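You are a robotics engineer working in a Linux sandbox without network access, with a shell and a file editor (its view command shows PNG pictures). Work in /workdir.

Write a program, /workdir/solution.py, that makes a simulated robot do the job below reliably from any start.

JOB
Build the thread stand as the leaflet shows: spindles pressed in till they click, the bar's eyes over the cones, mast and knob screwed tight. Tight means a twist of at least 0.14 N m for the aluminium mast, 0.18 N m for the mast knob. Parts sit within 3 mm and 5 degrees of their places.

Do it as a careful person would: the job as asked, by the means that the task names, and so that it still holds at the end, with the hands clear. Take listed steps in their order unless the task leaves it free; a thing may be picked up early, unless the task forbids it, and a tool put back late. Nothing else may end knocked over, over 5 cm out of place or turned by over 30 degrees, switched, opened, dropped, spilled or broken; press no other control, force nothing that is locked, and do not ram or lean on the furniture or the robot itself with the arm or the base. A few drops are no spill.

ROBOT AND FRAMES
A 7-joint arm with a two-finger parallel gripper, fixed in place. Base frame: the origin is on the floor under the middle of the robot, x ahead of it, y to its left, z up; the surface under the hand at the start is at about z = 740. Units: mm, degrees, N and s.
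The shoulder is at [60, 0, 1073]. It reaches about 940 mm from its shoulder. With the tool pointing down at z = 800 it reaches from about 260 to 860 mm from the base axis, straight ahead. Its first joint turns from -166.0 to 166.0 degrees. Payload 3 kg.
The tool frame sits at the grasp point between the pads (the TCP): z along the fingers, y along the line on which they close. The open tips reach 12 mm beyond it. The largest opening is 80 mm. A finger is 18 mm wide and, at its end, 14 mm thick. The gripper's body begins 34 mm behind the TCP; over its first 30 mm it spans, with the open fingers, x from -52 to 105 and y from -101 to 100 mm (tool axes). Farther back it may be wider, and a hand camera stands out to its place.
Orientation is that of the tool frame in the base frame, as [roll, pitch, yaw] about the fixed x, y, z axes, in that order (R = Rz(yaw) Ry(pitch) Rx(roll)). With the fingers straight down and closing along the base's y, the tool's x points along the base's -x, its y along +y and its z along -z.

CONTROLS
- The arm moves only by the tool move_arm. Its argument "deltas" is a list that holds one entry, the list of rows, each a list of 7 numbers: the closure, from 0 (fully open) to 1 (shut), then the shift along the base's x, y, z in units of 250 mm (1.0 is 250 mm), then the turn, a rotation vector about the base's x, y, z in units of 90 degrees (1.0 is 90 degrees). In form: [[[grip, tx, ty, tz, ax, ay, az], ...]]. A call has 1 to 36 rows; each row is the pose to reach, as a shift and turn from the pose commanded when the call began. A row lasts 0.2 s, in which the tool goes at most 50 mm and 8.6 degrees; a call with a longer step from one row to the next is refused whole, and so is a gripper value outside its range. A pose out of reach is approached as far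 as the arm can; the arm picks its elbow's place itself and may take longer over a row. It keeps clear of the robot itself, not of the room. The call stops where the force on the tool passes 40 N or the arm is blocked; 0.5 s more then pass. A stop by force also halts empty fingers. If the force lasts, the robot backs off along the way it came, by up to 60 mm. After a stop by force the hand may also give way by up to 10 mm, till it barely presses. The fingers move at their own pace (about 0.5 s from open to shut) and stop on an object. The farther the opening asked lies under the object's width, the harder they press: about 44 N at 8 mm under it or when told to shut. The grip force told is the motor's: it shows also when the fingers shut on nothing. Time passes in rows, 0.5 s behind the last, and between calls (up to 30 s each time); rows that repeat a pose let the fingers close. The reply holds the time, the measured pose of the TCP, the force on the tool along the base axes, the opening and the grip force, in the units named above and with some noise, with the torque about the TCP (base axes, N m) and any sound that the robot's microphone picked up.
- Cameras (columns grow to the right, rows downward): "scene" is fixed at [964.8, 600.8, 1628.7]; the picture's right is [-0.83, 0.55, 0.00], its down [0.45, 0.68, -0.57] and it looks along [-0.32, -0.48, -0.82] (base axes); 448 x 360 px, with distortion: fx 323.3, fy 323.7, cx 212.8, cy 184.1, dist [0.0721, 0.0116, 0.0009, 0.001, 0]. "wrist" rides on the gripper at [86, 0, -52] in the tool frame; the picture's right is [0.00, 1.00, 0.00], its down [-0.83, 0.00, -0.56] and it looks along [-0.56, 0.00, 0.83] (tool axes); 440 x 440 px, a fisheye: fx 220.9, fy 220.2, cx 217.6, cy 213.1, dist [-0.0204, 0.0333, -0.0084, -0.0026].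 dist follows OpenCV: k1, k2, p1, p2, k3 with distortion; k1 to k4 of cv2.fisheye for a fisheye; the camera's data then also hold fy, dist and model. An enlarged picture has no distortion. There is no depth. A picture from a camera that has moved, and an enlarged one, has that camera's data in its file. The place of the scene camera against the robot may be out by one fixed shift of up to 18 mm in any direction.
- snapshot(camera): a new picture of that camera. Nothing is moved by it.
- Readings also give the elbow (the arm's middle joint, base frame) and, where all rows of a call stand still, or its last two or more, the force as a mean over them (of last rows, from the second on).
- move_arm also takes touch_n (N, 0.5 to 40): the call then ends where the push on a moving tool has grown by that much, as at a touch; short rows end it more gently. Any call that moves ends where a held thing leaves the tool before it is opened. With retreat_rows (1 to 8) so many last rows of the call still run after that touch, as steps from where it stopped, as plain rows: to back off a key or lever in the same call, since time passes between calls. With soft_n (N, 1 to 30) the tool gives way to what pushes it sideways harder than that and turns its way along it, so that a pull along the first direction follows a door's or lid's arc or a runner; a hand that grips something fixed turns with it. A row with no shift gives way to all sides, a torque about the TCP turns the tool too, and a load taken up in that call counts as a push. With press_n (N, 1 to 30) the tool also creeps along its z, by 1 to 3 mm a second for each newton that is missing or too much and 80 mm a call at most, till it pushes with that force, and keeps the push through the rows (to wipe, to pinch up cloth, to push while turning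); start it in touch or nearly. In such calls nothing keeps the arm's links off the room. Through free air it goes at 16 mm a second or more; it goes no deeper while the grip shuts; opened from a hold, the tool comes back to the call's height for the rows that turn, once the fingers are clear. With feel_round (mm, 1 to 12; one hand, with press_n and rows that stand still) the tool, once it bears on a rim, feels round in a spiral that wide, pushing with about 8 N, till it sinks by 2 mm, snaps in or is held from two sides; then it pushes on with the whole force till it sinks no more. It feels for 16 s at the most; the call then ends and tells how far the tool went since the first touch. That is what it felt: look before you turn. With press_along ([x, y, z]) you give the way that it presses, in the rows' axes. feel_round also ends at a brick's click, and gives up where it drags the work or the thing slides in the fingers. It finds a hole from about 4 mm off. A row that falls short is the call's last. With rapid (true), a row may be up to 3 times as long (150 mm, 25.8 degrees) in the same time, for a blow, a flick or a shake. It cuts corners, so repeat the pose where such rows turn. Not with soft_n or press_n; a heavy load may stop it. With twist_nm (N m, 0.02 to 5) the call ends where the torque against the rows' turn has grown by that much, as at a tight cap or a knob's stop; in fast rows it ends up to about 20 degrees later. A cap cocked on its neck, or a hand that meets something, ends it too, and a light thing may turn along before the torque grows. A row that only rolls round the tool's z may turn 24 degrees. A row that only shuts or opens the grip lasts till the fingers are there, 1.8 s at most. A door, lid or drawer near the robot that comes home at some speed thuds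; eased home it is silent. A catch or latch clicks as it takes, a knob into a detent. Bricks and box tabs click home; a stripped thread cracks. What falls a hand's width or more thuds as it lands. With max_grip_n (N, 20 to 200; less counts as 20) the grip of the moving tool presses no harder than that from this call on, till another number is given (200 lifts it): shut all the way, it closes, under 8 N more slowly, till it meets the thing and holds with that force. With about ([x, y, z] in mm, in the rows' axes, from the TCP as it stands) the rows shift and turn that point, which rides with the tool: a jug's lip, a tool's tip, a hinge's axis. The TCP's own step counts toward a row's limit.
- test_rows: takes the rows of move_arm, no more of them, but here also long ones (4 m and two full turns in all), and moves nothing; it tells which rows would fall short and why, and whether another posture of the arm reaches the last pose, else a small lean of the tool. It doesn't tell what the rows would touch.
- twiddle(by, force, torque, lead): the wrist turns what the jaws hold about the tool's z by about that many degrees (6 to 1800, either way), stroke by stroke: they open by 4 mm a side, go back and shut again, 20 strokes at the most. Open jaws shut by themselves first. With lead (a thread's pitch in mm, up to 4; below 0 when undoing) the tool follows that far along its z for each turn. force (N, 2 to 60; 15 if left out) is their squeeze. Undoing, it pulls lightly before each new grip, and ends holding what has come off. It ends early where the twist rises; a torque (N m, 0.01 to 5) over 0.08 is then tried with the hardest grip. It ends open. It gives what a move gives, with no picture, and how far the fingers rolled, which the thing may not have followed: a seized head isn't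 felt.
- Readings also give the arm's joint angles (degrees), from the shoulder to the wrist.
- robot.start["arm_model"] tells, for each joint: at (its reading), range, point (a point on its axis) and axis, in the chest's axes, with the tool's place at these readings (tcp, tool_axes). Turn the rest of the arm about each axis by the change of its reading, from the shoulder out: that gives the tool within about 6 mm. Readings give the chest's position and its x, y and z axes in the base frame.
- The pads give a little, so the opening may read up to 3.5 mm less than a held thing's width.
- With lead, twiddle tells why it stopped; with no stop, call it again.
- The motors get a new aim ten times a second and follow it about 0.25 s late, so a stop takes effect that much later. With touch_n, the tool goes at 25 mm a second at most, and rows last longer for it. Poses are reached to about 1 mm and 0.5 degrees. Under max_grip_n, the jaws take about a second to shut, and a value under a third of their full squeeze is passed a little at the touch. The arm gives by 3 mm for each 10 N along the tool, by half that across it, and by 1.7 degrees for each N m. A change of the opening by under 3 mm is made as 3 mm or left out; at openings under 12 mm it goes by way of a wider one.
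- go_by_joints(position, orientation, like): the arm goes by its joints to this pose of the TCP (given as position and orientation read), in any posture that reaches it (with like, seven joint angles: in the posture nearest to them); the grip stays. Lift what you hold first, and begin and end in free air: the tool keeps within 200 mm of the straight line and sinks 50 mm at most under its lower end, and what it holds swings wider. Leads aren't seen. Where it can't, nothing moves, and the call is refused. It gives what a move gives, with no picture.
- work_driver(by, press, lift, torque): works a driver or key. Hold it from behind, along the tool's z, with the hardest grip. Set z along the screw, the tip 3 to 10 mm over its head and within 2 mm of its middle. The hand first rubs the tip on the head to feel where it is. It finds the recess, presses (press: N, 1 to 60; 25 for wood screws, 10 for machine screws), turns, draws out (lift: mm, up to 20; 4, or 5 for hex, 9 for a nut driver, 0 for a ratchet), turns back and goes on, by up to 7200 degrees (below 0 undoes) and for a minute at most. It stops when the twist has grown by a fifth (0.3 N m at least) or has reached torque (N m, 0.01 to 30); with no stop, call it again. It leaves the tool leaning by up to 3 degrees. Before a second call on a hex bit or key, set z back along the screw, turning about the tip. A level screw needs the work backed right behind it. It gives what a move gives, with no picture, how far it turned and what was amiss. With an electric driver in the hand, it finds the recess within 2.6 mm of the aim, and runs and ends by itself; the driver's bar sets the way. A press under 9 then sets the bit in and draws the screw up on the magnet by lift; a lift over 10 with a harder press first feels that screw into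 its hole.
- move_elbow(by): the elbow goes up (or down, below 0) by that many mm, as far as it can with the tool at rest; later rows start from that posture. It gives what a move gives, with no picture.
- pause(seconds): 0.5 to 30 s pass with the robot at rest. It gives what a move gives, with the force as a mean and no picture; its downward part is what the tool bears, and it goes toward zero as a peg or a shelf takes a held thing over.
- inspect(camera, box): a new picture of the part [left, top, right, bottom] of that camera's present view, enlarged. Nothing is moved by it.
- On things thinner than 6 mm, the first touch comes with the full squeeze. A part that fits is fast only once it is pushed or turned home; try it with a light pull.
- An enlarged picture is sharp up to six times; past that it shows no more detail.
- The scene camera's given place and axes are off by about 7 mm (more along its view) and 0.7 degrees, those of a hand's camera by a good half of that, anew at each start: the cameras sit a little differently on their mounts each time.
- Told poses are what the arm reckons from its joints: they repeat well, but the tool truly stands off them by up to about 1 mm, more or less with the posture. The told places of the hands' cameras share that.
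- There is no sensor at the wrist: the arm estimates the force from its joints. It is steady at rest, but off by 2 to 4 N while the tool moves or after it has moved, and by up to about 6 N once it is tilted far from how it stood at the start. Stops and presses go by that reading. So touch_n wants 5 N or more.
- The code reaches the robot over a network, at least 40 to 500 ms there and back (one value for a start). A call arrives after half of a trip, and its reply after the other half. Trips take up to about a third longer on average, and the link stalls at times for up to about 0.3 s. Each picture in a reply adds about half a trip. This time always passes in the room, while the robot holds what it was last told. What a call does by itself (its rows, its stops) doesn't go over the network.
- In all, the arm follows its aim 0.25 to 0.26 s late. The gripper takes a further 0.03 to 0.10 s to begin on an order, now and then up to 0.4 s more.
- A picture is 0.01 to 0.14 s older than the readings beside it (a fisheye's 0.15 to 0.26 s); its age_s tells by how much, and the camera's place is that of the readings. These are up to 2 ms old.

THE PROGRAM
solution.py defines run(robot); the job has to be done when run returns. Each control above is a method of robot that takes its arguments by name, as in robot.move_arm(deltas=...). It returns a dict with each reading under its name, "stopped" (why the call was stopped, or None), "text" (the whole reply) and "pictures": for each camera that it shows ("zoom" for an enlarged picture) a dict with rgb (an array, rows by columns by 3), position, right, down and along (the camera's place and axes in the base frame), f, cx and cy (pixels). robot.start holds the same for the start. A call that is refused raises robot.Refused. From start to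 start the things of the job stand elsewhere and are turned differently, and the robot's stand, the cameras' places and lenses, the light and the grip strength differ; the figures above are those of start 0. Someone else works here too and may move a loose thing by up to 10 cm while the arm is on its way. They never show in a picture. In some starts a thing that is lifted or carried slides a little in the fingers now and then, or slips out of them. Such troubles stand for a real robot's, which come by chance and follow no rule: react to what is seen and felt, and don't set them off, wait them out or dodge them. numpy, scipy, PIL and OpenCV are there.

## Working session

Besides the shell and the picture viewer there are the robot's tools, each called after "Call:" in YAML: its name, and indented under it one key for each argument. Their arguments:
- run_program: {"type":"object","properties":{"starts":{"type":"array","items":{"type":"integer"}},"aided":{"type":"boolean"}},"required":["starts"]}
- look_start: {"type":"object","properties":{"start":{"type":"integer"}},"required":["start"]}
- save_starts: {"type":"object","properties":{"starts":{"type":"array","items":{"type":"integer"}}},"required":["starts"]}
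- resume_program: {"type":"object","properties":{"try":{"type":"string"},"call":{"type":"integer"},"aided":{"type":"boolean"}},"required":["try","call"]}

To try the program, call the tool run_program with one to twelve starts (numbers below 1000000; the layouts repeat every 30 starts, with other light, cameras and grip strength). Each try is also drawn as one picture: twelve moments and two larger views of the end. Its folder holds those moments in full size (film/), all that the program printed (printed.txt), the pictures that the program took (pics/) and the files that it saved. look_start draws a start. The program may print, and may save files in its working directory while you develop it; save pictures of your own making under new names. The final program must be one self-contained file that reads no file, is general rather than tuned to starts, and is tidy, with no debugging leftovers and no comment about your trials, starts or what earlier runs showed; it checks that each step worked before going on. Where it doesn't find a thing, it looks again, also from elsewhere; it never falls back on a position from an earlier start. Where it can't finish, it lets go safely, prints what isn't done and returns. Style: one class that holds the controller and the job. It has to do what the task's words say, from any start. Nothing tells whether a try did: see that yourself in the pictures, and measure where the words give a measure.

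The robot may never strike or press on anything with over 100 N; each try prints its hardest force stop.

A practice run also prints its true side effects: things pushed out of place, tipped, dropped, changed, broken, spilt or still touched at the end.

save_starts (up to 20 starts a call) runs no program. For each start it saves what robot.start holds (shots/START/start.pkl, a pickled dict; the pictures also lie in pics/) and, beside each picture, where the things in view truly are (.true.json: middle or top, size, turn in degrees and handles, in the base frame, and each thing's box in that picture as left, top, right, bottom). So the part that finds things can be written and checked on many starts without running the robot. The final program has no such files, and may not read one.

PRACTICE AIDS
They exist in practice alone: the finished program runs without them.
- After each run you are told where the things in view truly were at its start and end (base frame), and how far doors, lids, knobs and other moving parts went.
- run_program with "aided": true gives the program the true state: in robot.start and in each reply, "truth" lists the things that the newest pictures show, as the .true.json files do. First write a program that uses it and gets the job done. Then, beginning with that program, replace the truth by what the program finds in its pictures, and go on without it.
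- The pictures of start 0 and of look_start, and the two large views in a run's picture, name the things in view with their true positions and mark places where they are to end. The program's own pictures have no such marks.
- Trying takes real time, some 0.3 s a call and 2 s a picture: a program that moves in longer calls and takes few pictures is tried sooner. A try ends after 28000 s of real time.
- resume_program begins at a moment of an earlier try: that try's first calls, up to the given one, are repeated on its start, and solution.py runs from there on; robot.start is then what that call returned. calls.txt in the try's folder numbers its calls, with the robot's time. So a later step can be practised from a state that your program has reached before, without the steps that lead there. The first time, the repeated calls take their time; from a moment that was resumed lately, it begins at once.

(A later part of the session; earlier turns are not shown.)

```bash
cd /workdir; cat src/c_camera.py src/d_match.py
```

```text
    # ------------------------------------------------------------------ pictures

    def view_of(self, picture, wrist):
        view = {key: picture[key] for key in ('f', 'cx', 'cy')}
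        view.update(rgb=np.asarray(picture['rgb']), eye=np.array(picture['position'], float),
                    axes=unit([picture[key] for key in ('right', 'down', 'along')]),
                    fy=picture.get('fy', picture['f']), model=picture.get('model'), dist=picture.get('dist'),
                    tool=self.tool if wrist else None, opening=self.opening, maps={})
        return view

    def snapshot(self, camera='wrist'):
        return self.view_of(self.call('snapshot', camera=camera)['pictures'][camera], camera == 'wrist')

    def close_up(self, place, size, camera='wrist'):
        """An enlarged picture that shows about `size` mm around a place."""
        lens = self.lenses[camera]
        if camera == 'wrist':
            moved = self.tool @ np.linalg.inv(lens['tool'])
            lens = dict(lens, eye=apply(moved, [lens['eye']])[0], axes=lens['axes'] @ moved[:3, :3].T, tool=self.tool)
        middle, distance = self.project(lens, np.asarray(place, float))
        height, width = lens['rgb'].shape[:2]
        half = np.clip(np.arctan(size / 2 / distance) * lens['f'], 36, 140)
        middle = np.clip(middle, half, np.array([width, height]) - half)
        box = [int(round(v)) for v in (*(middle - half), *(middle + half))]
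        return self.view_of(self.call('inspect', camera=camera, box=box)['pictures']['zoom'], camera == 'wrist')

    def true_camera(self, view, error=None):
        """A view's eye and axes, with the hand camera's mounting error taken out."""
        if view['tool'] is None:
            return view['eye'], view['axes']
        error, tool = self.camera_error if error is None else error, view['tool'][:3, :3]
        return view['eye'] + tool @ error[:3], view['axes'] @ turn(tool @ error[3:]).T

    def project(self, view, points, error=None):
        """Pixels of points, and their distances from the camera."""
        eye, axes = self.true_camera(view, error)
        x, y, z = np.moveaxis((points - eye) @ axes.T, -1, 0)
        off_axis, k = np.hypot(x, y) + 1e-9, view['dist']
        if view['model'] == 'fisheye':
            angle = np.minimum(np.arctan2(off_axis, z), 1.5)
            scale = angle * np.polyval([*k[::-1], 1], angle ** 2) / off_axis
        else:
            scale = 1 / np.maximum(z, 0.2 * off_axis)
            if view['model']:
                scale = scale * np.polyval([k[4], k[1], k[0], 1], np.minimum((off_axis * scale) ** 2, 1.5))
        pixels = np.stack([view['f'] * x * scale + view['cx'], view['fy'] * y * scale + view['cy']], axis=-1)
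        return pixels, np.hypot(off_axis, z)

    def hidden(self, points, eye, bodies, depth=1.0):
        """Which points lie behind one of these (kind, pose) bodies, seen from the eye(s)."""
        reach = np.linalg.norm(eye - points, axis=-1, keepdims=True)
        steps = np.minimum(np.r_[2:20:2, 20:100:4, 100:340:8], reach - 25)
        rays = points[..., None, :] + steps[..., None] * ((eye - points) / reach)[..., None, :]
        covered = np.zeros(rays.shape[:-1], bool)
        for kind, where in bodies:
            local = (rays - where[:3, 3]) @ where[:3, :3]
            low, high = self.bounds(kind)
            near = ((local > low) & (local < high)).all(axis=-1)
            if near.any():
                covered[near] |= distance_to(kind, local[near]) < -depth
        return covered.any(axis=-1)

    def bodies(self, *but):
        return [(kind_of(name), where) for name, where in self.things.items() if name not in but]

    def go_to_view(self, place, name=None, others=(), distance=230.0, tilts=(0, 17, 34), yaw_apart=0):
        """Aims the hand camera at a place, from a side that adds to the other views."""
        grid = np.array(list(itertools.product(np.arange(0, 360, 15.0), tilts, (1.0, 1.25, 1.6))))
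        axes = tool_axes(grid[:, 0], grid[:, 1])
        eyes = place - (distance * grid[:, 2:]) * (axes @ CAMERA_ALONG)
        goals = pose(eyes - axes @ CAMERA_AT, axes)
        joints, room = self.postures(goals)
        merit = -np.abs(joints - self.joints).sum(axis=1) / 100 - 4 * grid[:, 2]
        if name in SEATS:
            merit -= grid[:, 1] / 15
        for view in others:
            merit += np.minimum(angle_between(view['eye'] - place, eyes - place), 42) / 6
            merit += np.minimum(angle_between(view['tool'][:3, 0] * (1, 1, 0), axes[..., 0] * (1, 1, 0)), yaw_apart) / 10
        around = place + skin(rounds=[(0, 0, 0, 8, 14, 14)], gap=12.0)
        good = np.flatnonzero(room > 8)
        good = good[self.clearance(goals[good], joints[good], load=self.load_points()) > 22]
        merit[good] -= 12 * self.hidden(around[None], eyes[good, None], self.bodies(name, self.held)).mean(axis=1)
        for best in good[np.argsort(-merit[good])][:12]:
            rows = self.find_way(goals[best])
            if rows is not None:
                return self.follow(rows)
        raise Setback('no place to look from')

    # ------------------------------------------------------------------ matching shapes to pictures

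    def middle(self, name):
        return np.mean(self.bounds(kind_of(name)), axis=0)

    def look_of(self, name, thin=1):
        """A thing's edges and colour spots; for a turned part, as seen from 60 angles off its axis."""
        kind = kind_of(name)
        if (name, thin) not in self.looks:
            if kind in TURNED:
                angles = np.radians(np.arange(1.5, 180, 3))
                eyes = self.middle(name) + 260 * np.c_[np.sin(angles), 0 * angles, np.cos(angles)]
                looks = [turned_look(kind, eye) for eye in eyes]
            else:
                looks = [flat_look(kind)]
            edges = np.array([edge[::thin] for edge, _ in looks])
            spots = np.array([[point for point, _ in spot] for _, spot in looks], float)
            points = np.concatenate([edges[..., :3], spots], axis=1)
            shown = np.ones(points.shape[:2], bool)
            if kind in TURNED:
                shown = ~self.hidden(points, eyes[:, None], [(kind, np.eye(4))], depth=0.4)
            colours = [list(COLOURS).index(colour or name.split()[0]) for _, colour in looks[0][1]]
            self.looks[name, thin] = points, edges[..., 3:], shown, np.array(colours)
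        return self.looks[name, thin]

    def outline(self, name, poses, view, thin=1):
        """For each pose: the edge points and spots in the base frame, the edges' directions, and what shows."""
        points, directions, shown, _ = self.look_of(name, thin)
        side = np.zeros(len(poses), int)
        if kind_of(name) in TURNED:
            eye = apply(np.linalg.inv(poses), [view['eye']])[:, 0] - self.middle(name)
            side = np.minimum(angle_between(eye, UP) // 3, 59).astype(int)
            poses = poses @ pose(axes=yawed(bearing_of(eye)))
        return apply(poses, points[side]), directions[side] @ np.swapaxes(poses[:, :3, :3], 1, 2), shown[side]

    def open_pixels(self, view, name=None):
        """Where the picture shows neither the hand nor, unless that is sought, the leaflet."""
        leaflet = self.things.get('leaflet') if name not in ('leaflet', self.held) else None
        key = 'open', leaflet is not None and leaflet.tobytes()
        if key not in view['maps']:
            mask = np.zeros(view['rgb'].shape[:2], np.uint8)
            mask[3:-3, 3:-3] = 1
            shapes = []
            if view['tool'] is not None:
                fingers = [skin([box], gap=30.0) + (0, view['opening'] / 2, 0) for box in FINGER_BOXES]
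                palm = [skin([(-20, 20, y, y + 20, -55, -34)], gap=30.0) for y in range(-100, 100, 20)]
                shapes = [apply(view['tool'], shape) for shape in fingers + [f * (1, -1, 1) for f in fingers] + palm]
                if view['model']:
                    rows, columns = np.indices(mask.shape)
                    mask[np.hypot(columns - view['cx'], rows - view['cy']) > 1.12 * view['f']] = 0
            if leaflet is not None:
                shapes += [apply(leaflet, [(x + dx, p * LEAFLET_LEAN, p * LEAFLET_TOP) for dx in (0, 60) for p in (q, q + 0.25)])
                           for x in np.arange(-LEAFLET_HALF, LEAFLET_HALF, 60) for q in np.arange(0, 1, 0.25)]
            for shape in shapes:
                hull = cv2.convexHull(np.round(self.project(view, shape)[0]).astype(np.int32))
                cv2.fillConvexPoly(mask, hull, 0)
            view['maps'][key] = cv2.erode(mask, np.ones((5, 5), np.uint8)).astype(bool)
        return view['maps'][key]

    @staticmethod
    def shades(view):
        """The picture at a common brightness."""
        if 'shades' not in view['maps']:
            image = cv2.GaussianBlur(view['rgb'].astype(np.float32), (0, 0), 0.8)
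            view['maps']['shades'] = image / (np.median(image) + 30)
        return view['maps']['shades']

    def colour_map(self, view):
        """How well each pixel agrees with each of the colours, from 0 to 1."""
        if 'colours' not in view['maps']:
            logs = np.log(cv2.GaussianBlur(view['rgb'].astype(np.float32), (0, 0), 0.7) + 8)
            light = logs.mean(axis=2)
            light = light - np.median(light[self.open_pixels(view, 'leaflet')])
            values = np.dstack([logs[..., 0] - logs[..., 1], logs[..., 2] - logs[..., 1], light])
            maps = [np.minimum(values - limits[0::2], limits[1::2] - values) / (0.06, 0.1, 0.3)
                    for limits in np.array(list(COLOURS.values()))]
            view['maps']['colours'] = np.clip(np.min(maps, axis=3) + 0.7, 0, 1).astype(np.float32)
        return view['maps']['colours']

    def edge_map(self, view, blur):
        """Edges as complex numbers that point at twice the angle of their normals, spread by `blur` pixels."""
        blur = 2 ** (np.round(2 * np.log2(max(blur, 1.0))) / 2)
        if blur not in view['maps']:
            image = self.shades(view)
            across, down = (cv2.Sobel(image, cv2.CV_32F, *order) / 8 for order in ((1, 0), (0, 1)))
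            field = np.dstack([(across ** 2 - down ** 2).sum(axis=2), 2 * (across * down).sum(axis=2)])
            field /= cv2.dilate(np.linalg.norm(field, axis=2), np.ones((5, 5), np.uint8))[..., None] + 0.02 ** 2
            field = cv2.GaussianBlur(field, (0, 0), blur) * np.hypot(1, blur / 1.1)
            field = field[..., 0] + 1j * field[..., 1]
            view['maps'][blur] = field / np.maximum(1, np.abs(field))
        return view['maps'][blur]

    @staticmethod
    def pixel_index(view, pixels):
        limits = np.array(view['rgb'].shape[1::-1]) - 1
        columns, rows = np.moveaxis(np.clip(pixels + 0.5, 0, limits).astype(int), -1, 0)
        return rows, columns

    def score(self, name, poses, views, blur=0.6, thin=1):
        """How well a thing at each of these poses explains the views' edges (within `blur` mm) and colours."""
        colours = self.look_of(name, thin)[3]
        sums = np.zeros((5, len(poses)))
        for view in views:
            points, directions, shown = self.outline(name, poses, view, thin)
            count = directions.shape[1]
            pixels, distance = self.project(view, points)
            scale = view['f'] / np.median(distance)
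            along = (self.project(view, points[:, :count] + directions)[0] - pixels[:, :count]) @ (1, 1j)
            length = np.abs(along) + 1e-9
            rows, columns = self.pixel_index(view, pixels)
            seen = shown & self.open_pixels(view, name)[rows, columns]
            if len(poses) == 1:
                seen &= ~self.hidden(points, view['eye'], self.bodies(name, 'leaflet'))
            weight = (0.25 * length + np.abs(along.real) if name == self.held else length) * distance[:, :count] / view['f']
            edges = -(self.edge_map(view, blur * scale)[rows[:, :count], columns[:, :count]] * np.conj(along / length) ** 2).real
            spots = self.colour_map(view)[colours, rows[:, count:], columns[:, count:]]
            sums += [(edges * weight * seen[:, :count]).sum(axis=1), (weight * seen[:, :count]).sum(axis=1),
                     (spots * seen[:, count:]).sum(axis=1), seen[:, count:].sum(axis=1),
                     (weight * shown[:, :count]).sum(axis=1) / len(views)]
        least = sums[4] * (0.3 if len(views) == 1 else 0.9)
        off_colour = (1 - sums[2] / np.maximum(sums[3], 1)) * (0.3 if name == self.held else 0.85)
        return np.maximum(sums[0], 0) / np.maximum(sums[1], least) * (1 - off_colour)

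    def nudged(self, name, poses, by, frame=None):
        """Poses shifted by by[:3] and turned by by[3:], about the thing's middle or in the given frame."""
        if frame is None:
            frame = pose(apply(poses, [self.middle(name)])[..., 0, :])
        shift, twist = (np.einsum('...ij,...j->...i', frame[..., :3, :3], part) for part in (by[..., :3], by[..., 3:]))
        if kind_of(name) in TURNED:
            twist = twist - poses[..., :3, 2] * np.sum(twist * poses[..., :3, 2], axis=-1, keepdims=True)
        return pose(frame[..., :3, 3] + shift, turn(twist)) @ shifted(poses, -frame[..., :3, 3])

    def climb(self, name, poses, views, slack, frame=None, blur=3.0, tries=50):
        """Improves each pose by random steps that shrink; slack gives their first size."""
        random = np.random.default_rng(0)
        for size in (1, 1, 0.7, 0.7, 0.5, 0.35, 0.25, 0.15):
            steps = random.normal(size=(len(poses), tries, 6)) * slack * size * random.uniform(0.2, 1, (len(poses), tries, 1))
            steps[:, 0] = 0
            trials = self.nudged(name, poses[:, None], steps, frame)
            scores = self.score(name, trials.reshape(-1, 4, 4), views, blur * size).reshape(len(poses), tries)
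            poses = trials[np.arange(len(poses)), scores.argmax(axis=1)]
        return poses[np.argsort(-scores.max(axis=1))]

    def edge_matches(self, name, where, view, reach):
        """Pairs a thing's edge points with the picture's nearest clear edges, up to `reach` mm away."""
        points, directions, shown = (part[0] for part in self.outline(name, where[None], view))
        points, shown = points[:len(directions)], shown[:len(directions)]
        pixels, distance = self.project(view, points)
        along = self.project(view, points + directions)[0] - pixels
        weight = np.linalg.norm(along, axis=1) * distance / view['f']
        keep = shown & (weight > 0.15) & self.open_pixels(view, name)[self.pixel_index(view, pixels)]
        others = self.bodies(name, 'leaflet') + ([] if kind_of(name) in TURNED else [(kind_of(name), where)])
        keep[keep] = ~self.hidden(points[keep], self.true_camera(view)[0], others)
        if not keep.any():
            return None
        pixels, normals, scale = pixels[keep], unit(along[keep, ::-1] * (1, -1)), view['f'] / np.median(distance)
        span = max(1.5, reach * scale)
        offsets = np.arange(-np.ceil(span) - 2, np.ceil(span) + 2.1, 0.5)
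        profile = 0
        for aside in (-1.2, 0, 1.2):
            at = (pixels + aside * unit(along[keep]))[:, None] + offsets[:, None] * normals[:, None]
            profile = profile + cv2.remap(self.shades(view), at.astype(np.float32), None, cv2.INTER_LINEAR,
                                          borderMode=cv2.BORDER_REPLICATE) / 3
        slope, offsets = np.linalg.norm(profile[:, 2:] - profile[:, :-2], axis=2), offsets[2:-2]
        before, slope, after = slope[:, :-2], slope[:, 1:-1], slope[:, 2:]
        clear = slope / (slope + 0.04) * (slope >= before) * (slope > after) * (slope > 0.008)
        best = np.arange(len(pixels)), (clear * np.exp(-(offsets / span) ** 2)).argmax(axis=1)
        offset = offsets[best[1]] + 0.25 * (after - before)[best] / np.maximum((2 * slope - before - after)[best], 1e-6)
        return (apply(np.linalg.inv(where), points[keep]), pixels + np.clip(offset, -span - 2, span + 2)[:, None] * normals,
                normals / (0.5 + 0.1 * scale), clear[best] * weight[keep])

    def fit(self, name, where, views, slack, frame=None, reach=2.0, seen_at=None):
        """Least-squares fit of a pose to the views' edges.

        Given the pose at which each view alone shows the thing, the camera's mounting is fitted too.
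        """
        calibrate = seen_at is not None
        spread = np.r_[slack, [5.0] * 3 + [0.6] * 3 if calibrate else [0.0] * 6]
        free = np.flatnonzero(spread)
        known, x = np.r_[np.zeros(6), self.camera_error * (not calibrate)], np.zeros(len(free))
        if calibrate:
            x[-6:] = self.camera_error / spread[6:]

        def unpack(x):
            values = known.copy()
            values[free] += x * spread[free]
            return self.nudged(name, where, values[:6], frame), values[6:]

        def misses(x, matches):
            moved, error = unpack(x)
            return np.concatenate([np.sum((self.project(view, apply(moved, points), error)[0] - pixels) * normals, axis=1)
                                   for view, (points, pixels, normals, _) in matches])
        for part in (1, 1, 0.6, 0.4, 0.3):
            moved, self.camera_error = unpack(x)
            matches = [(view, self.edge_matches(name, seen, view, reach * part))
                       for view, seen in zip(views, seen_at or [moved] * len(views))]
            matches = [match for match in matches if match[1] is not None]
            if not matches:
                break
            trust = np.concatenate([match[3] for _, match in matches])
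            for tolerance in (30, 10, 3) if seen_at else (1.5 * reach * part,) * 3:
                miss = misses(x, matches)
                slopes = np.array([misses(x + step, matches) - miss for step in 0.001 * np.eye(len(x))]) / 0.001
                weighted = slopes * trust / (1 + (miss / tolerance) ** 2)
                x = x - np.linalg.solve(weighted @ slopes.T + np.eye(len(x)), weighted @ miss + x)
            seen_at = None
        moved, self.camera_error = unpack(x)
        return moved

    def search(self, name, views):
        """The pose within reach that best explains the views, and its score."""
        kind, middle = kind_of(name), self.middle(name)
        loose, width = kind in TURNED or kind == 'bar', np.ptp(self.bounds(kind), axis=0)[:2].min()
        step = {'leaflet': 16.0, 'tray': 12.0, 'rack': 12.0, 'foot': 8.0, 'cone': 8.0}.get(kind, 5.0)
        places = np.array(list(itertools.product(np.arange(-1000, 1000, step), repeat=2)))
        places = places[(np.hypot(*places.T) < 1000) & (np.hypot(*places.T) > 250)]
        if 'foot' in self.things and name != 'foot':
            places = places[np.linalg.norm(places - self.things['foot'][:2, 3], axis=1) < (650 if loose else 480)]
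        for other, where in self.things.items():
            if other not in (name, self.held) and kind_of(other) == kind:
                places = places[np.linalg.norm(places - apply(where, [middle])[0, :2], axis=1) > 0.8 * width]
        colour = np.bincount(self.look_of(name)[3]).argmax()
        found = []
        for (tilt, height), support in itertools.product(RESTS[kind], (0, BOARD, 2 * BOARD) if loose else (0,)):
            round_ = kind in TURNED and tilt % 180 == 0
            yaws = np.arange(0, 180 if kind in ('bar', 'tray') else 360, 360 if round_ else 15 if kind in TURNED else 6.0)
            axes = yawed(yaws) @ turn([0.0, tilt, 0])
            centres = np.c_[places, np.full(len(places), TABLE + support + height)]
            share = self.colour_share(views, centres, colour, width / 4)
            likely = np.argsort(-share)[:min(np.sum(share > 0.4), 24000 // len(axes))]
            poses = pose(centres[likely, None] - axes @ middle, axes).reshape(-1, 4, 4)
            scores = np.concatenate([self.score(name, poses[i:i + 2000], views, 0.7 * step, thin=3)
                                     for i in range(0, len(poses), 2000)] + [[]])
            found += [(scores[i], poses[i]) for i in np.argsort(-scores)[:200]]
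        starts = []
        for _, where in sorted(found, key=lambda item: -item[0]):
            marks = np.vstack([middle, np.diag([0, 0, 30] if kind in TURNED else [60, 0, 0])])
            if len(starts) < 10 and all(np.abs(apply(where, marks) - apply(other, marks)).max() > 2 * step for other in starts):
                starts.append(where)
        if not starts:
            return None, 0.0
        slack = FREE_SLACK if loose else FLAT_SLACK * (step / 8)
        best = self.climb(name, np.array(starts), views, slack, blur=0.6 * step)[0]
        return best, self.score(name, best[None], views, 2.0)[0]

    def colour_share(self, views, places, colour, size):
        """The mean share of a colour within `size` mm of places, over the views that show them."""
        total, count = np.zeros((2, len(places)))
        for view in views:
            pixels, distance = self.project(view, places)
            at = self.pixel_index(view, pixels)
            seen = self.open_pixels(view)[at]
            if seen.any():
                blur = size * view['f'] / np.median(distance[seen])
                total += seen * cv2.GaussianBlur(self.colour_map(view)[colour], (0, 0), blur)[at]
                count += seen
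        return total / np.maximum(count, 1) - 0.2 / (count + 1)
```

```bash
cd /workdir; cat src/e_find.py src/f_plan.py
```

```text
    # ------------------------------------------------------------------ finding things

    def centre(self, name):
        return apply(self.things[name], [self.middle(name)])[0]

    def picture_of(self, name):
        return self.close_up(self.centre(name), 1.15 * np.ptp(self.bounds(kind_of(name)), axis=0).max() + 35)

    def overview(self, bearing, radius=640.0):
        """A wide picture, looking straight down."""
        axes = tool_axes(bearing, 34.0)
        self.travel(pose(yawed(bearing) @ (radius, 0, TABLE + 450) - axes @ CAMERA_AT, axes))
        return self.close_up(yawed(bearing) @ (radius + 60, 0, TABLE), 640)

    def find(self, name, views):
        """Looks for a thing in these views: first at its last place, then everywhere."""
        if name in self.things:
            slack = FREE_SLACK if name in SEATS else FLAT_SLACK
            where = self.climb(name, self.things[name][None], views, slack)[0]
            if self.score(name, where[None], views, 2.0)[0] > FOUND + 0.1:
                self.things[name] = where
                return True
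        where, score = self.search(name, views)
        if score > FOUND:
            self.things[name] = where
        return score > FOUND

    def find_work(self):
        """Finds the leaflet and the foot, beginning where the scene camera is aimed."""
        scene = self.lenses['scene']
        aim = scene['eye'] + scene['axes'][2] * (TABLE - scene['eye'][2]) / scene['axes'][2, 2]
        for aside in (0, 30, -30, 60, -60):
            views = [self.overview(bearing_of(aim) + aside), self.snapshot()]
            self.find('leaflet', views)
            if self.find('foot', views):
                self.things.pop('leaflet', None)
                return views[1]
        raise Setback('the foot is not found')

    def find_boards(self, views):
        """Finds the two boards. The rack is the one, and lies the way round, that shows its parts."""
        boards = [self.things.pop(name) for name in [n for n in ('tray', 'other tray') if self.find(n, views)]]
        ways = [(i, board @ pose(axes=yawed(flip))) for i, board in enumerate(boards) for flip in (0.0, 180.0)]
        scores = [sum(self.score(name, (rack @ pose(place))[None], views, 4.0)[0] for name, place in ON_RACK.items())
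                  for _, rack in ways]
        if max(scores, default=0) > FOUND:
            index, self.things['rack'] = ways[np.argmax(scores)]
            self.things.update({name: self.things['rack'] @ pose(place) for name, place in ON_RACK.items()})
            del boards[index]
        self.things.update(zip(('tray', 'other tray'), boards))

    def survey(self):
        """Looks down on the work from several sides and finds all that is not yet built."""
        views = [] if 'foot' in self.things else [self.find_work()]
        bearing = bearing_of(self.centre('foot'))
        for stations in (((23, 640), (0, 640), (-23, 640)), ((-40, 560), (-12, 740), (12, 740), (40, 560))):
            views += [self.overview(bearing + aside, radius) for aside, radius in stations]
            found = [self.find('leaflet', views)]
            self.overviews = [view for view in views if not view['model']]
            if 'rack' not in self.things:
                self.find_boards(self.overviews)
            found += [self.find(name, self.overviews) for name in ('foot', *SEATS) if name not in (*self.built, self.held)
                      and not (kind_of(name) in ('spindle', 'mast') and name in self.things)]
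            if all(found):
                break
        if 'leaflet' not in self.things or 'mast' not in self.things and not self.calibrated:
            raise Setback('the tall things are not found')
        self.floor = TABLE
        self.move_built()

    def calibrate(self):
        """Looks at the foot from all round, which gives both its place and how the hand camera is mounted."""
        views, seen_at = [], []
        for _ in range(8):
            self.go_to_view(self.centre('foot'), 'foot', views, tilts=(-15, 0, 34), yaw_apart=80)
            view = self.close_up(self.centre('foot'), 210)
            where = self.climb('foot', self.things['foot'][None], [view], 1.5 * FLAT_SLACK, blur=5.0, tries=200)[0]
            where = self.fit('foot', where, [view], FLAT_SLACK)
            if self.score('foot', where[None], [view])[0] < FOUND:
                break
            views.append(view)
            seen_at.append(where)
            if len(views) == 5:
                where = self.fit('foot', where, views, FLAT_SLACK, seen_at=seen_at)
                where = self.fit('foot', where, views + self.overviews, FLAT_SLACK, seen_at=[where] * 5 + [
                    self.climb('foot', where[None], [view], FLAT_SLACK)[0] for view in self.overviews])
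                if min(self.score('foot', where[None], [view])[0] for view in views) < FOUND:
                    break
                self.things['foot'], self.calibrated = where, True
                for name in self.things.keys() - {'foot', *ON_RACK}:
                    slack = FREE_SLACK if name in SEATS else FLAT_SLACK
                    self.things[name] = self.climb(name, self.things[name][None], self.overviews, slack)[0]
                return
        self.camera_error = np.zeros(6)
        raise Setback('the foot does not show where it was')

    def move_built(self):
        self.things.update({name: self.seat(name) for name in self.built})

    def refine(self, name, views):
        """Fits a thing's pose to close views. Tells whether each of them shows it there."""
        starts, slack = self.things[name][None], FREE_SLACK if name in SEATS else FLAT_SLACK
        if name == 'knob':
            starts = np.array([starts[0], starts[0] @ pose(2 * self.middle(name), np.diag([1.0, -1, -1]))])
        starts = self.climb(name, np.repeat(starts, 3, axis=0), views, slack, blur=2.5)
        where = self.fit(name, starts[0], views, slack)
        if min(self.score(name, where[None], [view])[0] for view in views) < FOUND:
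            return False
        if angle_between(where[:3, 2], UP) < (8 if name == 'knob' else 3.5):
            where = self.nudged(name, where, np.r_[0, 0, 0, swing(where[:3, 2], UP)])
        self.things[name] = where
        self.move_built()
        return True

    def measure(self, name):
        """Looks at a thing from two sides. Gives the views, or None if it is not at its last place."""
        views = []
        for _ in range(2):
            self.go_to_view(self.centre(name), name, views, 215 + self.middle(name)[2] * 0.8)
            views.append(self.picture_of(name))
            if not self.refine(name, views):
                return None
        return views

    def locate(self, name):
        """Measures a thing, and searches for it if it has been moved."""
        for _ in range(3):
            views = self.measure(name) if name in self.things else None
            if views:
                return views
            if name != 'foot':
                self.things.pop(name, None)
            self.survey()
        raise Setback(f'the {name} is not found')

    # ------------------------------------------------------------------ choosing grips

    def seat(self, name):
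        return self.things['foot'] @ pose(SEATS[name])

    def world_at(self, name):
        """The things as they will stand when a part's turn has come."""
        earlier = itertools.takewhile(lambda other: other != name, SEATS)
        return {**self.things, **{other: self.seat(other) for other in earlier}}

    def best_tool(self, name, where, in_hand, rise, things):
        """The best tool pose for holding a part at a pose, to be reached straight down from `rise` mm higher.

        Gives its merit and the pose, or None.
        """
        yaws = np.arange(0, 360, 5.0 if kind_of(name) in TURNED else 180.0)
        tools = where @ pose(axes=yawed(yaws)) @ np.linalg.inv(in_hand)
        tools = tools[tools[:, 2, 2] < 0.05]
        opening, merit = self.opening_for(name, in_hand), np.zeros(len(tools))
        things = {**things, name: where}
        for height in (0, 6, *np.linspace(0, rise, 2 + int(rise / 30))[1:]):
            if not len(tools):
                return None
            raised = shifted(tools, UP * height)
            joints, room = self.postures(raised) if height in (0, rise) else (None, np.full(len(tools), 20))
            gap = self.clearance(raised, joints, opening, things=things, cap=10.0)
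            merit = merit + (gap + np.minimum(room, 20) / 4) * (1 if height in (0, 6) else 1 / (1 + int(rise / 30)))
            if height == 0:
                merit -= np.abs(joints[:, 6] - self.joints[6]) / 120
            good = (gap > (1.2 if height == 0 else 2.5)) & (room > 5)
            tools, merit = tools[good], merit[good]
        return (merit.max(), tools[merit.argmax()]) if len(tools) else None

    def grips(self, name, where, things):
        """The ways to pick a part up, the straight ones first, as (merit, tool pose, the part in the hand)."""
        points = HANDLING[kind_of(name)].points
        for tilt, (rank, (x, z)), side in itertools.product(GRIP_TILTS, enumerate(points), (1.0, -1.0)):
            if (tilt or side > 0) and abs(tilt - angle_between(where[:3, 2], UP)) < 70:
                in_hand = np.linalg.inv(pose((x, 0, z), tool_axes(0.0, side * tilt)))
                best = self.best_tool(name, where, in_hand, 2 * HOVER, things)
                if best:
                    yield best[0] - 2 * rank - tilt / 6 - 6 * (tilt > 0), best[1], in_hand

    def seat_tool(self, name, in_hand, things):
        """The best tool pose for taking a part down to its seat, with its merit."""
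        handling = HANDLING[kind_of(name)]
        rise = handling.entry - handling.low + HOVER
        return self.best_tool(name, shifted(self.seat(name), UP * handling.low), in_hand, rise, things)

    def direct_grip(self, name, where, things):
        """The best grip that serves both to pick a part up and to seat it, or None."""
        options = []
        for merit, tool, in_hand in self.grips(name, where, things):
            at_seat = self.seat_tool(name, in_hand, things)
            if at_seat:
                options.append((merit + at_seat[0], tool, in_hand))
                if len(options) >= 8 or options[-1][0] > 72:
                    break
        return max(options, key=lambda option: option[0], default=None)

    def free_poses(self, name):
        """Poses at which a part could be put down, clear of all else: upright and near ones first."""
        kind, things = kind_of(name), self.world_at(name)
        grid = np.array(list(itertools.product(np.arange(-800, 800, 25.0), repeat=2)))
        places = np.c_[grid, np.full(len(grid), TABLE)][np.abs(np.hypot(*grid.T) - 630) < 150]
        places = places[self.colour_share(self.overviews, places, list(COLOURS).index('mat'), 35.0) > 0.8]
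        if 'tray' in things:
            places = np.vstack([places, apply(things['tray'], [(x, y, BOARD) for x in (-50, 0, 50) for y in (-35, 0, 35)])])
        room = np.full(len(places), 130.0)
        for other, where in (*things.items(), *self.things.items()):
            if other not in (name, 'tray'):
                room = np.minimum(room, distance_to(kind_of(other), apply(np.linalg.inv(where), places + 10 * UP)))
        merit = room - 0.15 * np.linalg.norm(places - self.centre(name), axis=1)
        chosen = []
        for i in np.argsort(-merit):
            if len(chosen) < 8 and room[i] > 65 and all(np.linalg.norm(places[i] - other) > 60 for other in chosen):
                chosen.append(places[i])
        for tilt, height in RESTS[kind][kind in ('spindle', 'mast'):2]:
            for place in chosen:
                for yaw in (0,) if kind in TURNED and tilt == 0 else (180, 135, 225, 90, 270):
                    axes = yawed(bearing_of(place) + yaw) @ turn([0.0, tilt, 0])
                    yield pose(place + height * UP - axes @ self.middle(name), axes)

    def parking(self, name, in_hands):
        """A pose to put a part down at from where it can be seated, and which of these grips gets it there."""
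        for where in self.free_poses(name):
            for index, in_hand in enumerate(in_hands):
                best = self.best_tool(name, where, in_hand, 2 * HOVER, self.things)
                if best:
                    held, self.held = self.held, None
                    good = self.direct_grip(name, where, self.world_at(name))
                    self.held = held
                    if good:
                        return index, best[1]
                    break
        return None
```

```bash
cd /workdir; cat src/g_handle.py src/h_job.py src/z_run.py; cat exp/dev.py exp/job.py
```

```text
    # ------------------------------------------------------------------ handling parts

    def rise(self, height):
        self.follow(self.line(self.aim, shifted(self.aim, height * UP), step=15.0))

    def lift(self):
        """Lifts the gripped part out of where it is, unless it is fast or bears something else."""
        start, name = self.aim, self.held
        on_stand = np.hypot(*(self.things[name] - self.seat(name))[:2, 3]) < 12
        height = 2 * HOVER + on_stand * HANDLING[kind_of(name)].entry
        if self.slide(shifted(start, height * UP), step=5.0, touch_n=12) and self.holding():
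            self.slide(start, step=2.0, touch_n=12)
            self.let_go()
            raise Setback(f'the {name} does not come loose')
        if not self.holding():
            raise Setback(f'the {name} has slipped out')

    def holding(self):
        return self.held is not None and self.opening > 4

    def take(self, name, tool, in_hand, views=()):
        """Comes straight down on a part and grips it. With the views it was measured in, it looks once more."""
        self.set_opening(self.opening_for(name, in_hand))
        self.travel(shifted(tool, 2 * HOVER * UP))
        self.lift_elbow()
        if views:
            planned, before = tool, self.things[name]
            seen = self.refine(name, [*views, self.picture_of(name)])
            tool = self.things[name] @ np.linalg.inv(before) @ tool
            if not seen or not near(planned, tool, 4, 10):
                raise Setback(f'the {name} has been moved')
        self.slide(shifted(tool, 1.6 * HOVER * UP))
        self.slide(tool, step=5.0, touch_n=10)
        if not near(self.tool, tool, 2.5, 2):
            raise Setback(f'the fingers met something at the {name}')
        self.set_opening(0)
        if not -7 < self.opening - self.width_in(name, in_hand) < 4:
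            raise Setback(f'the {name} is not in the fingers')
        miss = (np.linalg.inv(self.tool) @ tool)[:3, 3]
        self.held, self.in_hand = name, shifted(in_hand, miss * (1, 0, 1))

    def let_go(self, height=2 * HOVER):
        name, self.held = self.held, None
        self.set_opening(self.opening_for(name, self.in_hand))
        self.rise(height)

    def held_pose(self, name, expected, views):
        """Where a held part shows, and its score. It may have slid along the pads or turned between them."""
        pads = self.tool @ pose((0, 0, 3))
        falls = unit(pads[2, :3] * (-1, 0, -1))
        grid = np.array(list(itertools.product(np.arange(-8, 26, 1.0), (0, -2, 2, -4, 4, -7, 7), np.r_[0, SWINGS, -SWINGS])))
        by = np.zeros((len(grid), 6))
        by[:, :3], by[:, 4] = grid[:, :1] * falls + grid[:, 1:2] * np.cross(falls, (0, 1, 0)), grid[:, 2]
        poses = self.nudged(name, expected, by, pads)
        doubt = np.log1p(np.abs(grid)) @ (0.005, 0.03, 0.02)
        merit = self.score(name, poses, views, 0.9, thin=2) - doubt
        results = []
        for best in {np.argmax(merit - (doubt > limit)) for limit in (0, 0.017, 0.05, 0.08, 1)}:
            where = self.fit(name, poses[best], views, HELD_SLACK, pads, 1.5)
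            results.append((where, self.score(name, where[None], views, 0.3)[0] - doubt[best]))
        return max(results, key=lambda result: result[1])

    def check_hold(self):
        """Looks at the held part, and takes note if it has shifted in the fingers."""
        name, expected = self.held, self.tool @ self.in_hand
        if not self.holding():
            raise Setback(f'the {name} has slipped out')
        views = [self.close_up(self.tool[:3, 3], 80)]
        if np.ptp(self.bounds(kind_of(name)), axis=0).max() > 60:
            views.append(self.close_up(apply(expected, [(0, 0, 10)])[0], 220 if name == 'bar' else 90))
        where, score = self.held_pose(name, expected, views)
        self.hold_scores = score, np.linalg.inv(self.tool) @ where @ np.linalg.inv(self.in_hand)
        if score < 0.6 * FOUND:
            raise Setback(f'the {name} does not show in the hand')
        if not near(where, expected, 1.3, 2):
            self.in_hand = np.linalg.inv(self.tool) @ where

    def check_foot(self):
        """Sees whether the foot stands where it did, if enough of it shows from here."""
        view = self.close_up(self.centre('foot'), 230)
        shown = self.edge_matches('foot', self.things['foot'], view, 1.0)
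        if shown and len(shown[0]) > 0.3 * len(flat_look('foot')[0]) and not self.refine('foot', [view]):
            self.locate('foot')

    def bring(self, name):
        """Carries the held part over its seat. Gives the tool's pose for taking it down there."""
        handling = HANDLING[kind_of(name)]
        for _ in range(4):
            best = self.seat_tool(name, self.in_hand, self.things)
            if best is None:
                self.put_aside()
                raise Setback(f'the {name} needs another grip')
            on_foot = np.linalg.inv(self.things['foot']) @ best[1] @ self.in_hand
            hover = shifted(best[1], (handling.entry - handling.low + HOVER) * UP)
            self.travel(hover)
            self.lift_elbow()
            self.check_foot()
            self.check_hold()
            goal = self.things['foot'] @ on_foot @ np.linalg.inv(self.in_hand)
            if near(goal, best[1], 4, 4) and near(self.tool, hover, 3, 3):
                return goal
        raise Setback(f'the {name} does not keep still in the hand')

    def lower(self, name, goal):
        """Takes the held part down into its fit; where it lands on the rim, it tries round about."""
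        handling = HANDLING[kind_of(name)]
        depth = handling.entry - handling.low
        asides = [np.zeros(3), *ring(0, 0, 0, handling.play, 6)[:, :3], *ring(0, 0, 0, 1.9 * handling.play, 9)[:, :3]]
        self.heard = ''

        def height():
            return self.tool[2, 3] - goal[2, 3] + handling.low
        for aside in asides:
            above = shifted(goal, aside + (depth + 6) * UP)
            self.follow(self.line(self.aim, above, step=15.0))
            self.slide(shifted(goal, aside - 4 * UP), step=2.0 if depth < 20 else 3.5, touch_n=10)
            if kind_of(name) == 'spindle' and height() > handling.inside and self.holding():
                self.call('move_arm', deltas=[[[self.closure] + [0.0] * 6] * 4], press_n=14, feel_round=4,
                          press_along=[0, 0, -1])
            if not self.holding():
                raise Setback(f'the {name} has slipped out')
            beside = name in THREADS and height() < handling.low - 2.5
            if height() < handling.inside and not beside:
                return
            self.rise(max(0, above[2, 3] - self.aim[2, 3]))
            if beside:
                break
        raise Setback(f'the {name} does not go into its place')

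    def grip_in_line(self, name):
        """Has a part that stands in its fit in the fingers, with the tool in line with it."""
        if self.held:
            if angle_between(self.tool[:3, 2], -UP) < 2.5 and np.hypot(*(self.tool - self.seat(name))[:2, 3]) < 3:
                return
            self.let_go()
        self.things[name] = shifted(self.seat(name), (self.things[name] - self.seat(name))[2, 3] * UP)
        for x, z in HANDLING[kind_of(name)].points:
            in_hand = np.linalg.inv(pose((x, 0, z), tool_axes(0.0)))
            best = self.best_tool(name, self.things[name], in_hand, 2 * HOVER, self.things)
            if best:
                return self.take(name, best[1], in_hand)
        raise Setback(f'the {name} cannot be taken from above')

    def press_home(self, name):
        """Pushes the held spindle down till it clicks."""
        def clicked():
            return 'snap' in self.heard or 'click' in self.heard
        for force in (29, 36):
            if not clicked():
                self.slide(shifted(self.aim, -force * UP), step=2.0, touch_n=force)
        self.let_go()
        if not clicked():
            raise Setback(f'the {name} has not clicked')

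    def screw_tight(self, name):
        """Turns the held part down its thread till the twist is reached."""
        torque, pitch = THREADS[name]
        lowest = self.tool[2, 3] - HANDLING[name].low - 3
        self.held, stopped = None, ''
        for _ in range(5):
            if 'twist' not in stopped and self.tool[2, 3] > lowest:
                stopped = self.call('twiddle', by=1800, force=20, torque=torque, lead=pitch)['stopped'] or ''
        self.set_opening(self.opening_for(name, self.in_hand))
        self.rise(2 * HOVER)
        if 'twist' not in stopped:
            raise Setback(f'the {name} has not come tight')

    def put_aside(self):
        """Puts the held part down at a free place, from where it can be taken and seated."""
        parking = self.parking(self.held, [self.in_hand])
        if parking is None:
            raise Setback(f'there is no place for the {self.held}')
        self.put_down(parking[1])

    def put_down(self, tool):
        where = tool @ self.in_hand
        self.travel(shifted(tool, HOVER * UP))
        self.check_hold()
        tool = where @ np.linalg.inv(self.in_hand)
        self.follow(self.line(self.aim, shifted(tool, 12 * UP), step=15.0))
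        self.slide(shifted(tool, -3 * UP), step=2.0, touch_n=8)
        self.let_go()

    def set_aside(self, name, views):
        """Moves a part to a better place, if it can be picked up. Tells whether it did."""
        grips = sorted(self.grips(name, self.things[name], self.things), key=lambda grip: -grip[0])
        parking = self.parking(name, [in_hand for _, _, in_hand in grips[:8]])
        if parking is None:
            return False
        self.take(name, *grips[parking[0]][1:], views)
        self.lift()
        self.put_down(parking[1])
        return True

    def choose_grip(self, name, views):
        """A grip that will seat the part at its turn, and the views in which it was last measured.

        Where there is none, the part is moved first, or else what is in the way.
        """
        for _ in range(4):
            grip = self.direct_grip(name, self.things[name], self.world_at(name))
            if grip:
                return *grip[1:], views
            if not self.set_aside(name, views):
                others = [other for other in SEATS if other in self.things and other not in (name, *self.built)
                          and kind_of(other) not in ('spindle', 'mast')]
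                others.sort(key=lambda other: np.linalg.norm(self.centre(other) - self.centre(name)))
                if not any(self.set_aside(other, self.locate(other)) for other in others[:2]):
                    break
            views = self.locate(name)
        raise Setback(f'the {name} cannot be gripped')

    # ------------------------------------------------------------------ the job

    def off_seat(self, name):
        """How far a part is seen from its seat, in mm and degrees, or None if it is not seen there."""
        built, self.built = self.built, [other for other in self.built if other != name]
        self.things[name] = seat = self.seat(name)
        try:
            if not self.measure(name):
                return None
        finally:
            self.built = built
        miss = np.linalg.inv(seat) @ self.things[name]
        angle = angle_between(miss[:3, 2], UP)
        if name == 'bar':
            angle = max(angle, abs((bearing_of(miss[:3, 0]) + 90) % 180 - 90))
        return np.linalg.norm(apply(miss, [self.middle(name)]) - self.middle(name)), angle

    def entered(self, name):
        """Whether a part that has to be pressed or screwed home already stands in its fit."""
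        miss = np.linalg.inv(self.seat(name)) @ self.things[name]
        return (np.hypot(*miss[:2, 3]) < 6 and angle_between(miss[:3, 2], UP) < 10
                and -4 < miss[2, 3] < HANDLING[kind_of(name)].entry and (name in THREADS or 'spindle' in name))

    def mount(self, name):
        """One step of the leaflet."""
        kind = kind_of(name)
        if self.held != name:
            views = self.locate(name)
            if not self.entered(name):
                self.take(name, *self.choose_grip(name, views))
                self.lift()
        if self.held:
            self.lower(name, self.bring(name))
        if kind == 'spindle':
            self.grip_in_line(name)
            return self.press_home(name)
        if name in THREADS:
            self.grip_in_line(name)
            self.screw_tight(name)
        else:
            self.let_go(HANDLING[kind].entry - HANDLING[kind].low + HOVER)
        miss = self.off_seat(name)
        if miss is None or miss[0] > 2.8 or miss[1] > 3.5:
            raise Setback(f'the {name} does not sit in its place')

    def prepare(self):
        self.survey()
        self.calibrate()

    def make_ready(self, name):
        """Moves a part now if the half-built stand would leave no way to take it to its seat."""
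        if self.held:
            self.put_aside()
        if name in self.things and not self.direct_grip(name, self.things[name], self.world_at(name)):
            self.choose_grip(name, self.locate(name))

    def recover(self):
        """Gets the hand free after a setback. A part that is still held stays in it."""
        if self.held and not self.holding():
            del self.things[self.held]
            self.held = None
        if not self.held and self.opening < 60:
            self.set_opening(self.opening + 10)
        if self.clearance(self.tool[None], load=self.load_points())[0] < 15 and self.floor == TABLE:
            self.slide(shifted(self.aim, 2 * HOVER * UP), step=5.0, touch_n=20)

    def attempt(self, step, *arguments, tries=5):
        """Runs a step, and again after each setback. Tells whether it worked."""
        for _ in range(tries):
            try:
                step(*arguments)
                return True
            except (Setback, self.robot.Refused) as setback:
                print(f'Setback: {setback}.')
                self.recover()
        return False

    def finish(self):
        if self.held:
            self.put_aside()
        self.overview(bearing_of(self.centre('foot')))

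    def run(self):
        if self.attempt(self.prepare):
            for name in SEATS:
                self.attempt(self.make_ready, name, tries=2)
            for name in SEATS:
                if not self.attempt(self.mount, name):
                    break
                self.built.append(name)
                self.move_built()
            self.attempt(self.finish, tries=2)
        left = [name for name in SEATS if name not in self.built]
        print('Not done: ' + ', '.join(left) + '.' if left else 'The thread stand is built.')


def run(robot):
    ThreadStandBuilder(robot).run()


import pickle, time
from PIL import Image
np.set_printoptions(precision=2, suppress=True, linewidth=170)
class Dev(ThreadStandBuilder):
    verbose = True
    n = 0
    def call(self, control, **a):
        r = super().call(control, **a)
        self.n += 1
        if self.verbose and 'position' in r:
            known = ('clock', 'position', 'orientation', 'force', 'wrist_torque', 'gripper_width', 'finger_force', 'joint angles', 'elbow', 'chest', 'mean force', 'joints allow')
            extra = [l for l in r['text'].splitlines() if not l.startswith(known)]
            print(f"  #{self.n} {control} { {k: v for k, v in a.items() if k != 'deltas'} or ''} p{r['position']} d{np.round(np.array(r['position']) - self.aim[:3, 3] - (250 * np.array(a['deltas'][0][-1][1:4]) if 'deltas' in a and not r['stopped'] and 'press_n' not in a else 0), 1)} F{r.get('mean force', r['force'])} T{r['wrist_torque']} w{r['gripper_width']} g{r['finger_force']}", *extra)
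        return r
    def truth(self):
        return self.call('snapshot', camera='scene')['truth']
    def shot(self, name, P=None, size=100, camera='wrist'):
        if P is None:
            pic = self.call('snapshot', camera=camera)['pictures'][camera]
        else:
            c = self.robot.start['pictures'][camera]
            if camera == 'wrist':
                l = (np.array(P) - self.tool[:3, 3]) @ self.tool[:3, :3] - CAMERA_AT
                v = np.array([l[1], l @ [-0.8265, 0, -0.5629], l @ CAMERA_ALONG]); r = np.hypot(v[0], v[1]) + 1e-9
                uv = v[:2] / r * np.arctan2(r, v[2])
            else:
                l = np.array(P) - c['position']; v = np.array([l @ c['right'], l @ c['down'], l @ c['along']]); uv = v[:2] / v[2]
            u = uv * c['f'] + (c['cx'], c['cy']); h = size / 2 / np.linalg.norm(v) * c['f']
            H, W = c['rgb'].shape[:2]
            pic = self.call('inspect', camera=camera, box=[int(max(0, u[0] - h)), int(max(0, u[1] - h)), int(min(W, u[0] + h)), int(min(H, u[1] + h))])['pictures']['zoom']
        d = dict(pic); d['tool'] = self.tool; d['w'] = self.opening
        pickle.dump(d, open(name + '.pkl', 'wb')); Image.fromarray(pic['rgb']).save(name + '.png')
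NAMES={'oblong iron foot':'foot','red thread cone':'red cone','blue thread cone':'blue cone','thread guide bar':'bar','aluminium mast':'mast','mast knob':'knob','thread stand leaflet':'leaflet','mast board':'rack','cone board':'tray','wooden spindle':'spindle','cone holder':'holder'}
def truth_poses(tr):
    out={}
    for t in tr:
        n=NAMES.get(t['name'])
        if not n: continue
        R=yawed(float(t['yaw'])); c=np.array(t['centre']); h=t['size'][2]
        if n in('spindle','holder'):
            if any(k.endswith(n) and np.linalg.norm(apply(v,[[0,0,h/2]])[0]-c)<8 for k,v in out.items()): continue
            n=('second ' if 'first '+n in out else 'first ')+n
        out[n]=pose(c-R@[0,96.5 if n=='leaflet' else 0,h/2],R)
    return out


class Job(Dev):
    true = {}
    raw = []
    saved = []
    def call(self, control, **a):
        r = super().call(control, **a)
        if 'truth' in r and r.get('pictures'):
            self.raw = r['truth']
        if 'position' not in r and self.verbose:
            print(f'  #{self.n} {control}')
        return r
    def err(self, name):
        if name not in self.things: return 'unknown'
        c = self.centre(name); k = kind_of(name)
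        cands = [t for t in self.raw if kind_of(NAMES.get(t['name'], '?')) == k and (k != 'cone' or NAMES[t['name']] == name)]
        s = f'at {c} tilt {angle_between(self.things[name][:3, 2], UP):.1f} yaw {bearing_of(self.things[name][:3, 0]):.1f}'
        if not cands: return s
        t = min(cands, key=lambda t: np.linalg.norm(c - t['centre']))
        return s + f" err {c - t['centre']} true yaw {t['yaw']}"
    def say(self, *a):
        print(f"[{self.reading['clock']:.0f}s cpu {time.process_time():.0f}]", *a)
    def refine(self, name, views):
        ok = super().refine(name, views)
        self.say('refine', name, ok, [round(float(self.score(name, self.things[name][None], [v])[0]), 2) for v in views], self.err(name))
        self.keep('refine', name, views)
        return ok
    def keep(self, what, name, views):
        self.saved.append(dict(what=what, name=name, n=self.n, things=dict(self.things), error=self.camera_error.copy(), truth=self.raw, held=self.held, in_hand=self.in_hand, tool=self.tool, joints=self.joints, built=list(self.built),
                               views=[{k: (v if k != 'maps' else {}) for k, v in view.items()} for view in views]))
    def close_up(self, *a, **k):
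        self.last = super().close_up(*a, **k)
        self.recent.append(self.last)
        return self.last
    recent = []
    def check_hold(self):
        before = self.in_hand.copy(); self.recent = []
        try:
            super().check_hold()
        finally:
            d = self.in_hand @ np.linalg.inv(before)
            self.things[self.held] = self.tool @ self.in_hand
            self.say('check_hold', self.held, 'shift', d[:3, 3], 'turn', turn_vector(d[:3, :3]), 'score', round(float(self.score(self.held, self.things[self.held][None], [self.last], 0.3)[0]), 2), self.err(self.held))
            if hasattr(self, 'hold_scores'):
                sc, a = self.hold_scores
                print('       seen %.2f' % sc, a[:3, 3], turn_vector(a[:3, :3]))
            self.keep('hold', self.held, self.recent); self.saved[-1]['before'] = before; self.recent = []
    def survey(self):
        super().survey()
        for n in self.things: self.say('survey', n, self.err(n) if n not in ('leaflet',) else self.things[n][:3, 3])
        self.keep('survey', None, self.overviews)
    def calibrate(self):
        super().calibrate()
        self.say('calibrated', self.camera_error, self.err('foot'))
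        self.keep('calibrated', None, [])
    def take(self, name, tool, in_hand, views=()):
        g = np.linalg.inv(in_hand)
        self.say('take', name, 'point', g[:3, 3], 'tilt', round(float(angle_between(g[:3, 2], -UP)), 1), 'tool', tool[:3, 3], 'lean', self.split(tool))
        super().take(name, tool, in_hand, views)
    def mount(self, name):
        self.say('MOUNT', name)
        super().mount(name)
    def make_ready(self, name):
        self.say('make_ready', name)
        super().make_ready(name)
    def lower(self, name, goal):
        self.say('lower', name, goal[:3, 3], self.split(goal), 'foot', self.err('foot'))
        super().lower(name, goal)
    def off_seat(self, name):
        r = super().off_seat(name)
        self.say('off_seat', name, r)
        return r
    def put_down(self, tool):
        self.say('put_down', self.held, (tool @ self.in_hand)[:3, 3])
        super().put_down(tool)


def run(robot):
    job = Job(robot)
    try:
        job.run()
    finally:
        job.say('END')
        pickle.dump(dict(saved=job.saved, start={k: v for k, v in robot.start.items()}), open('log.pkl', 'wb'))
```

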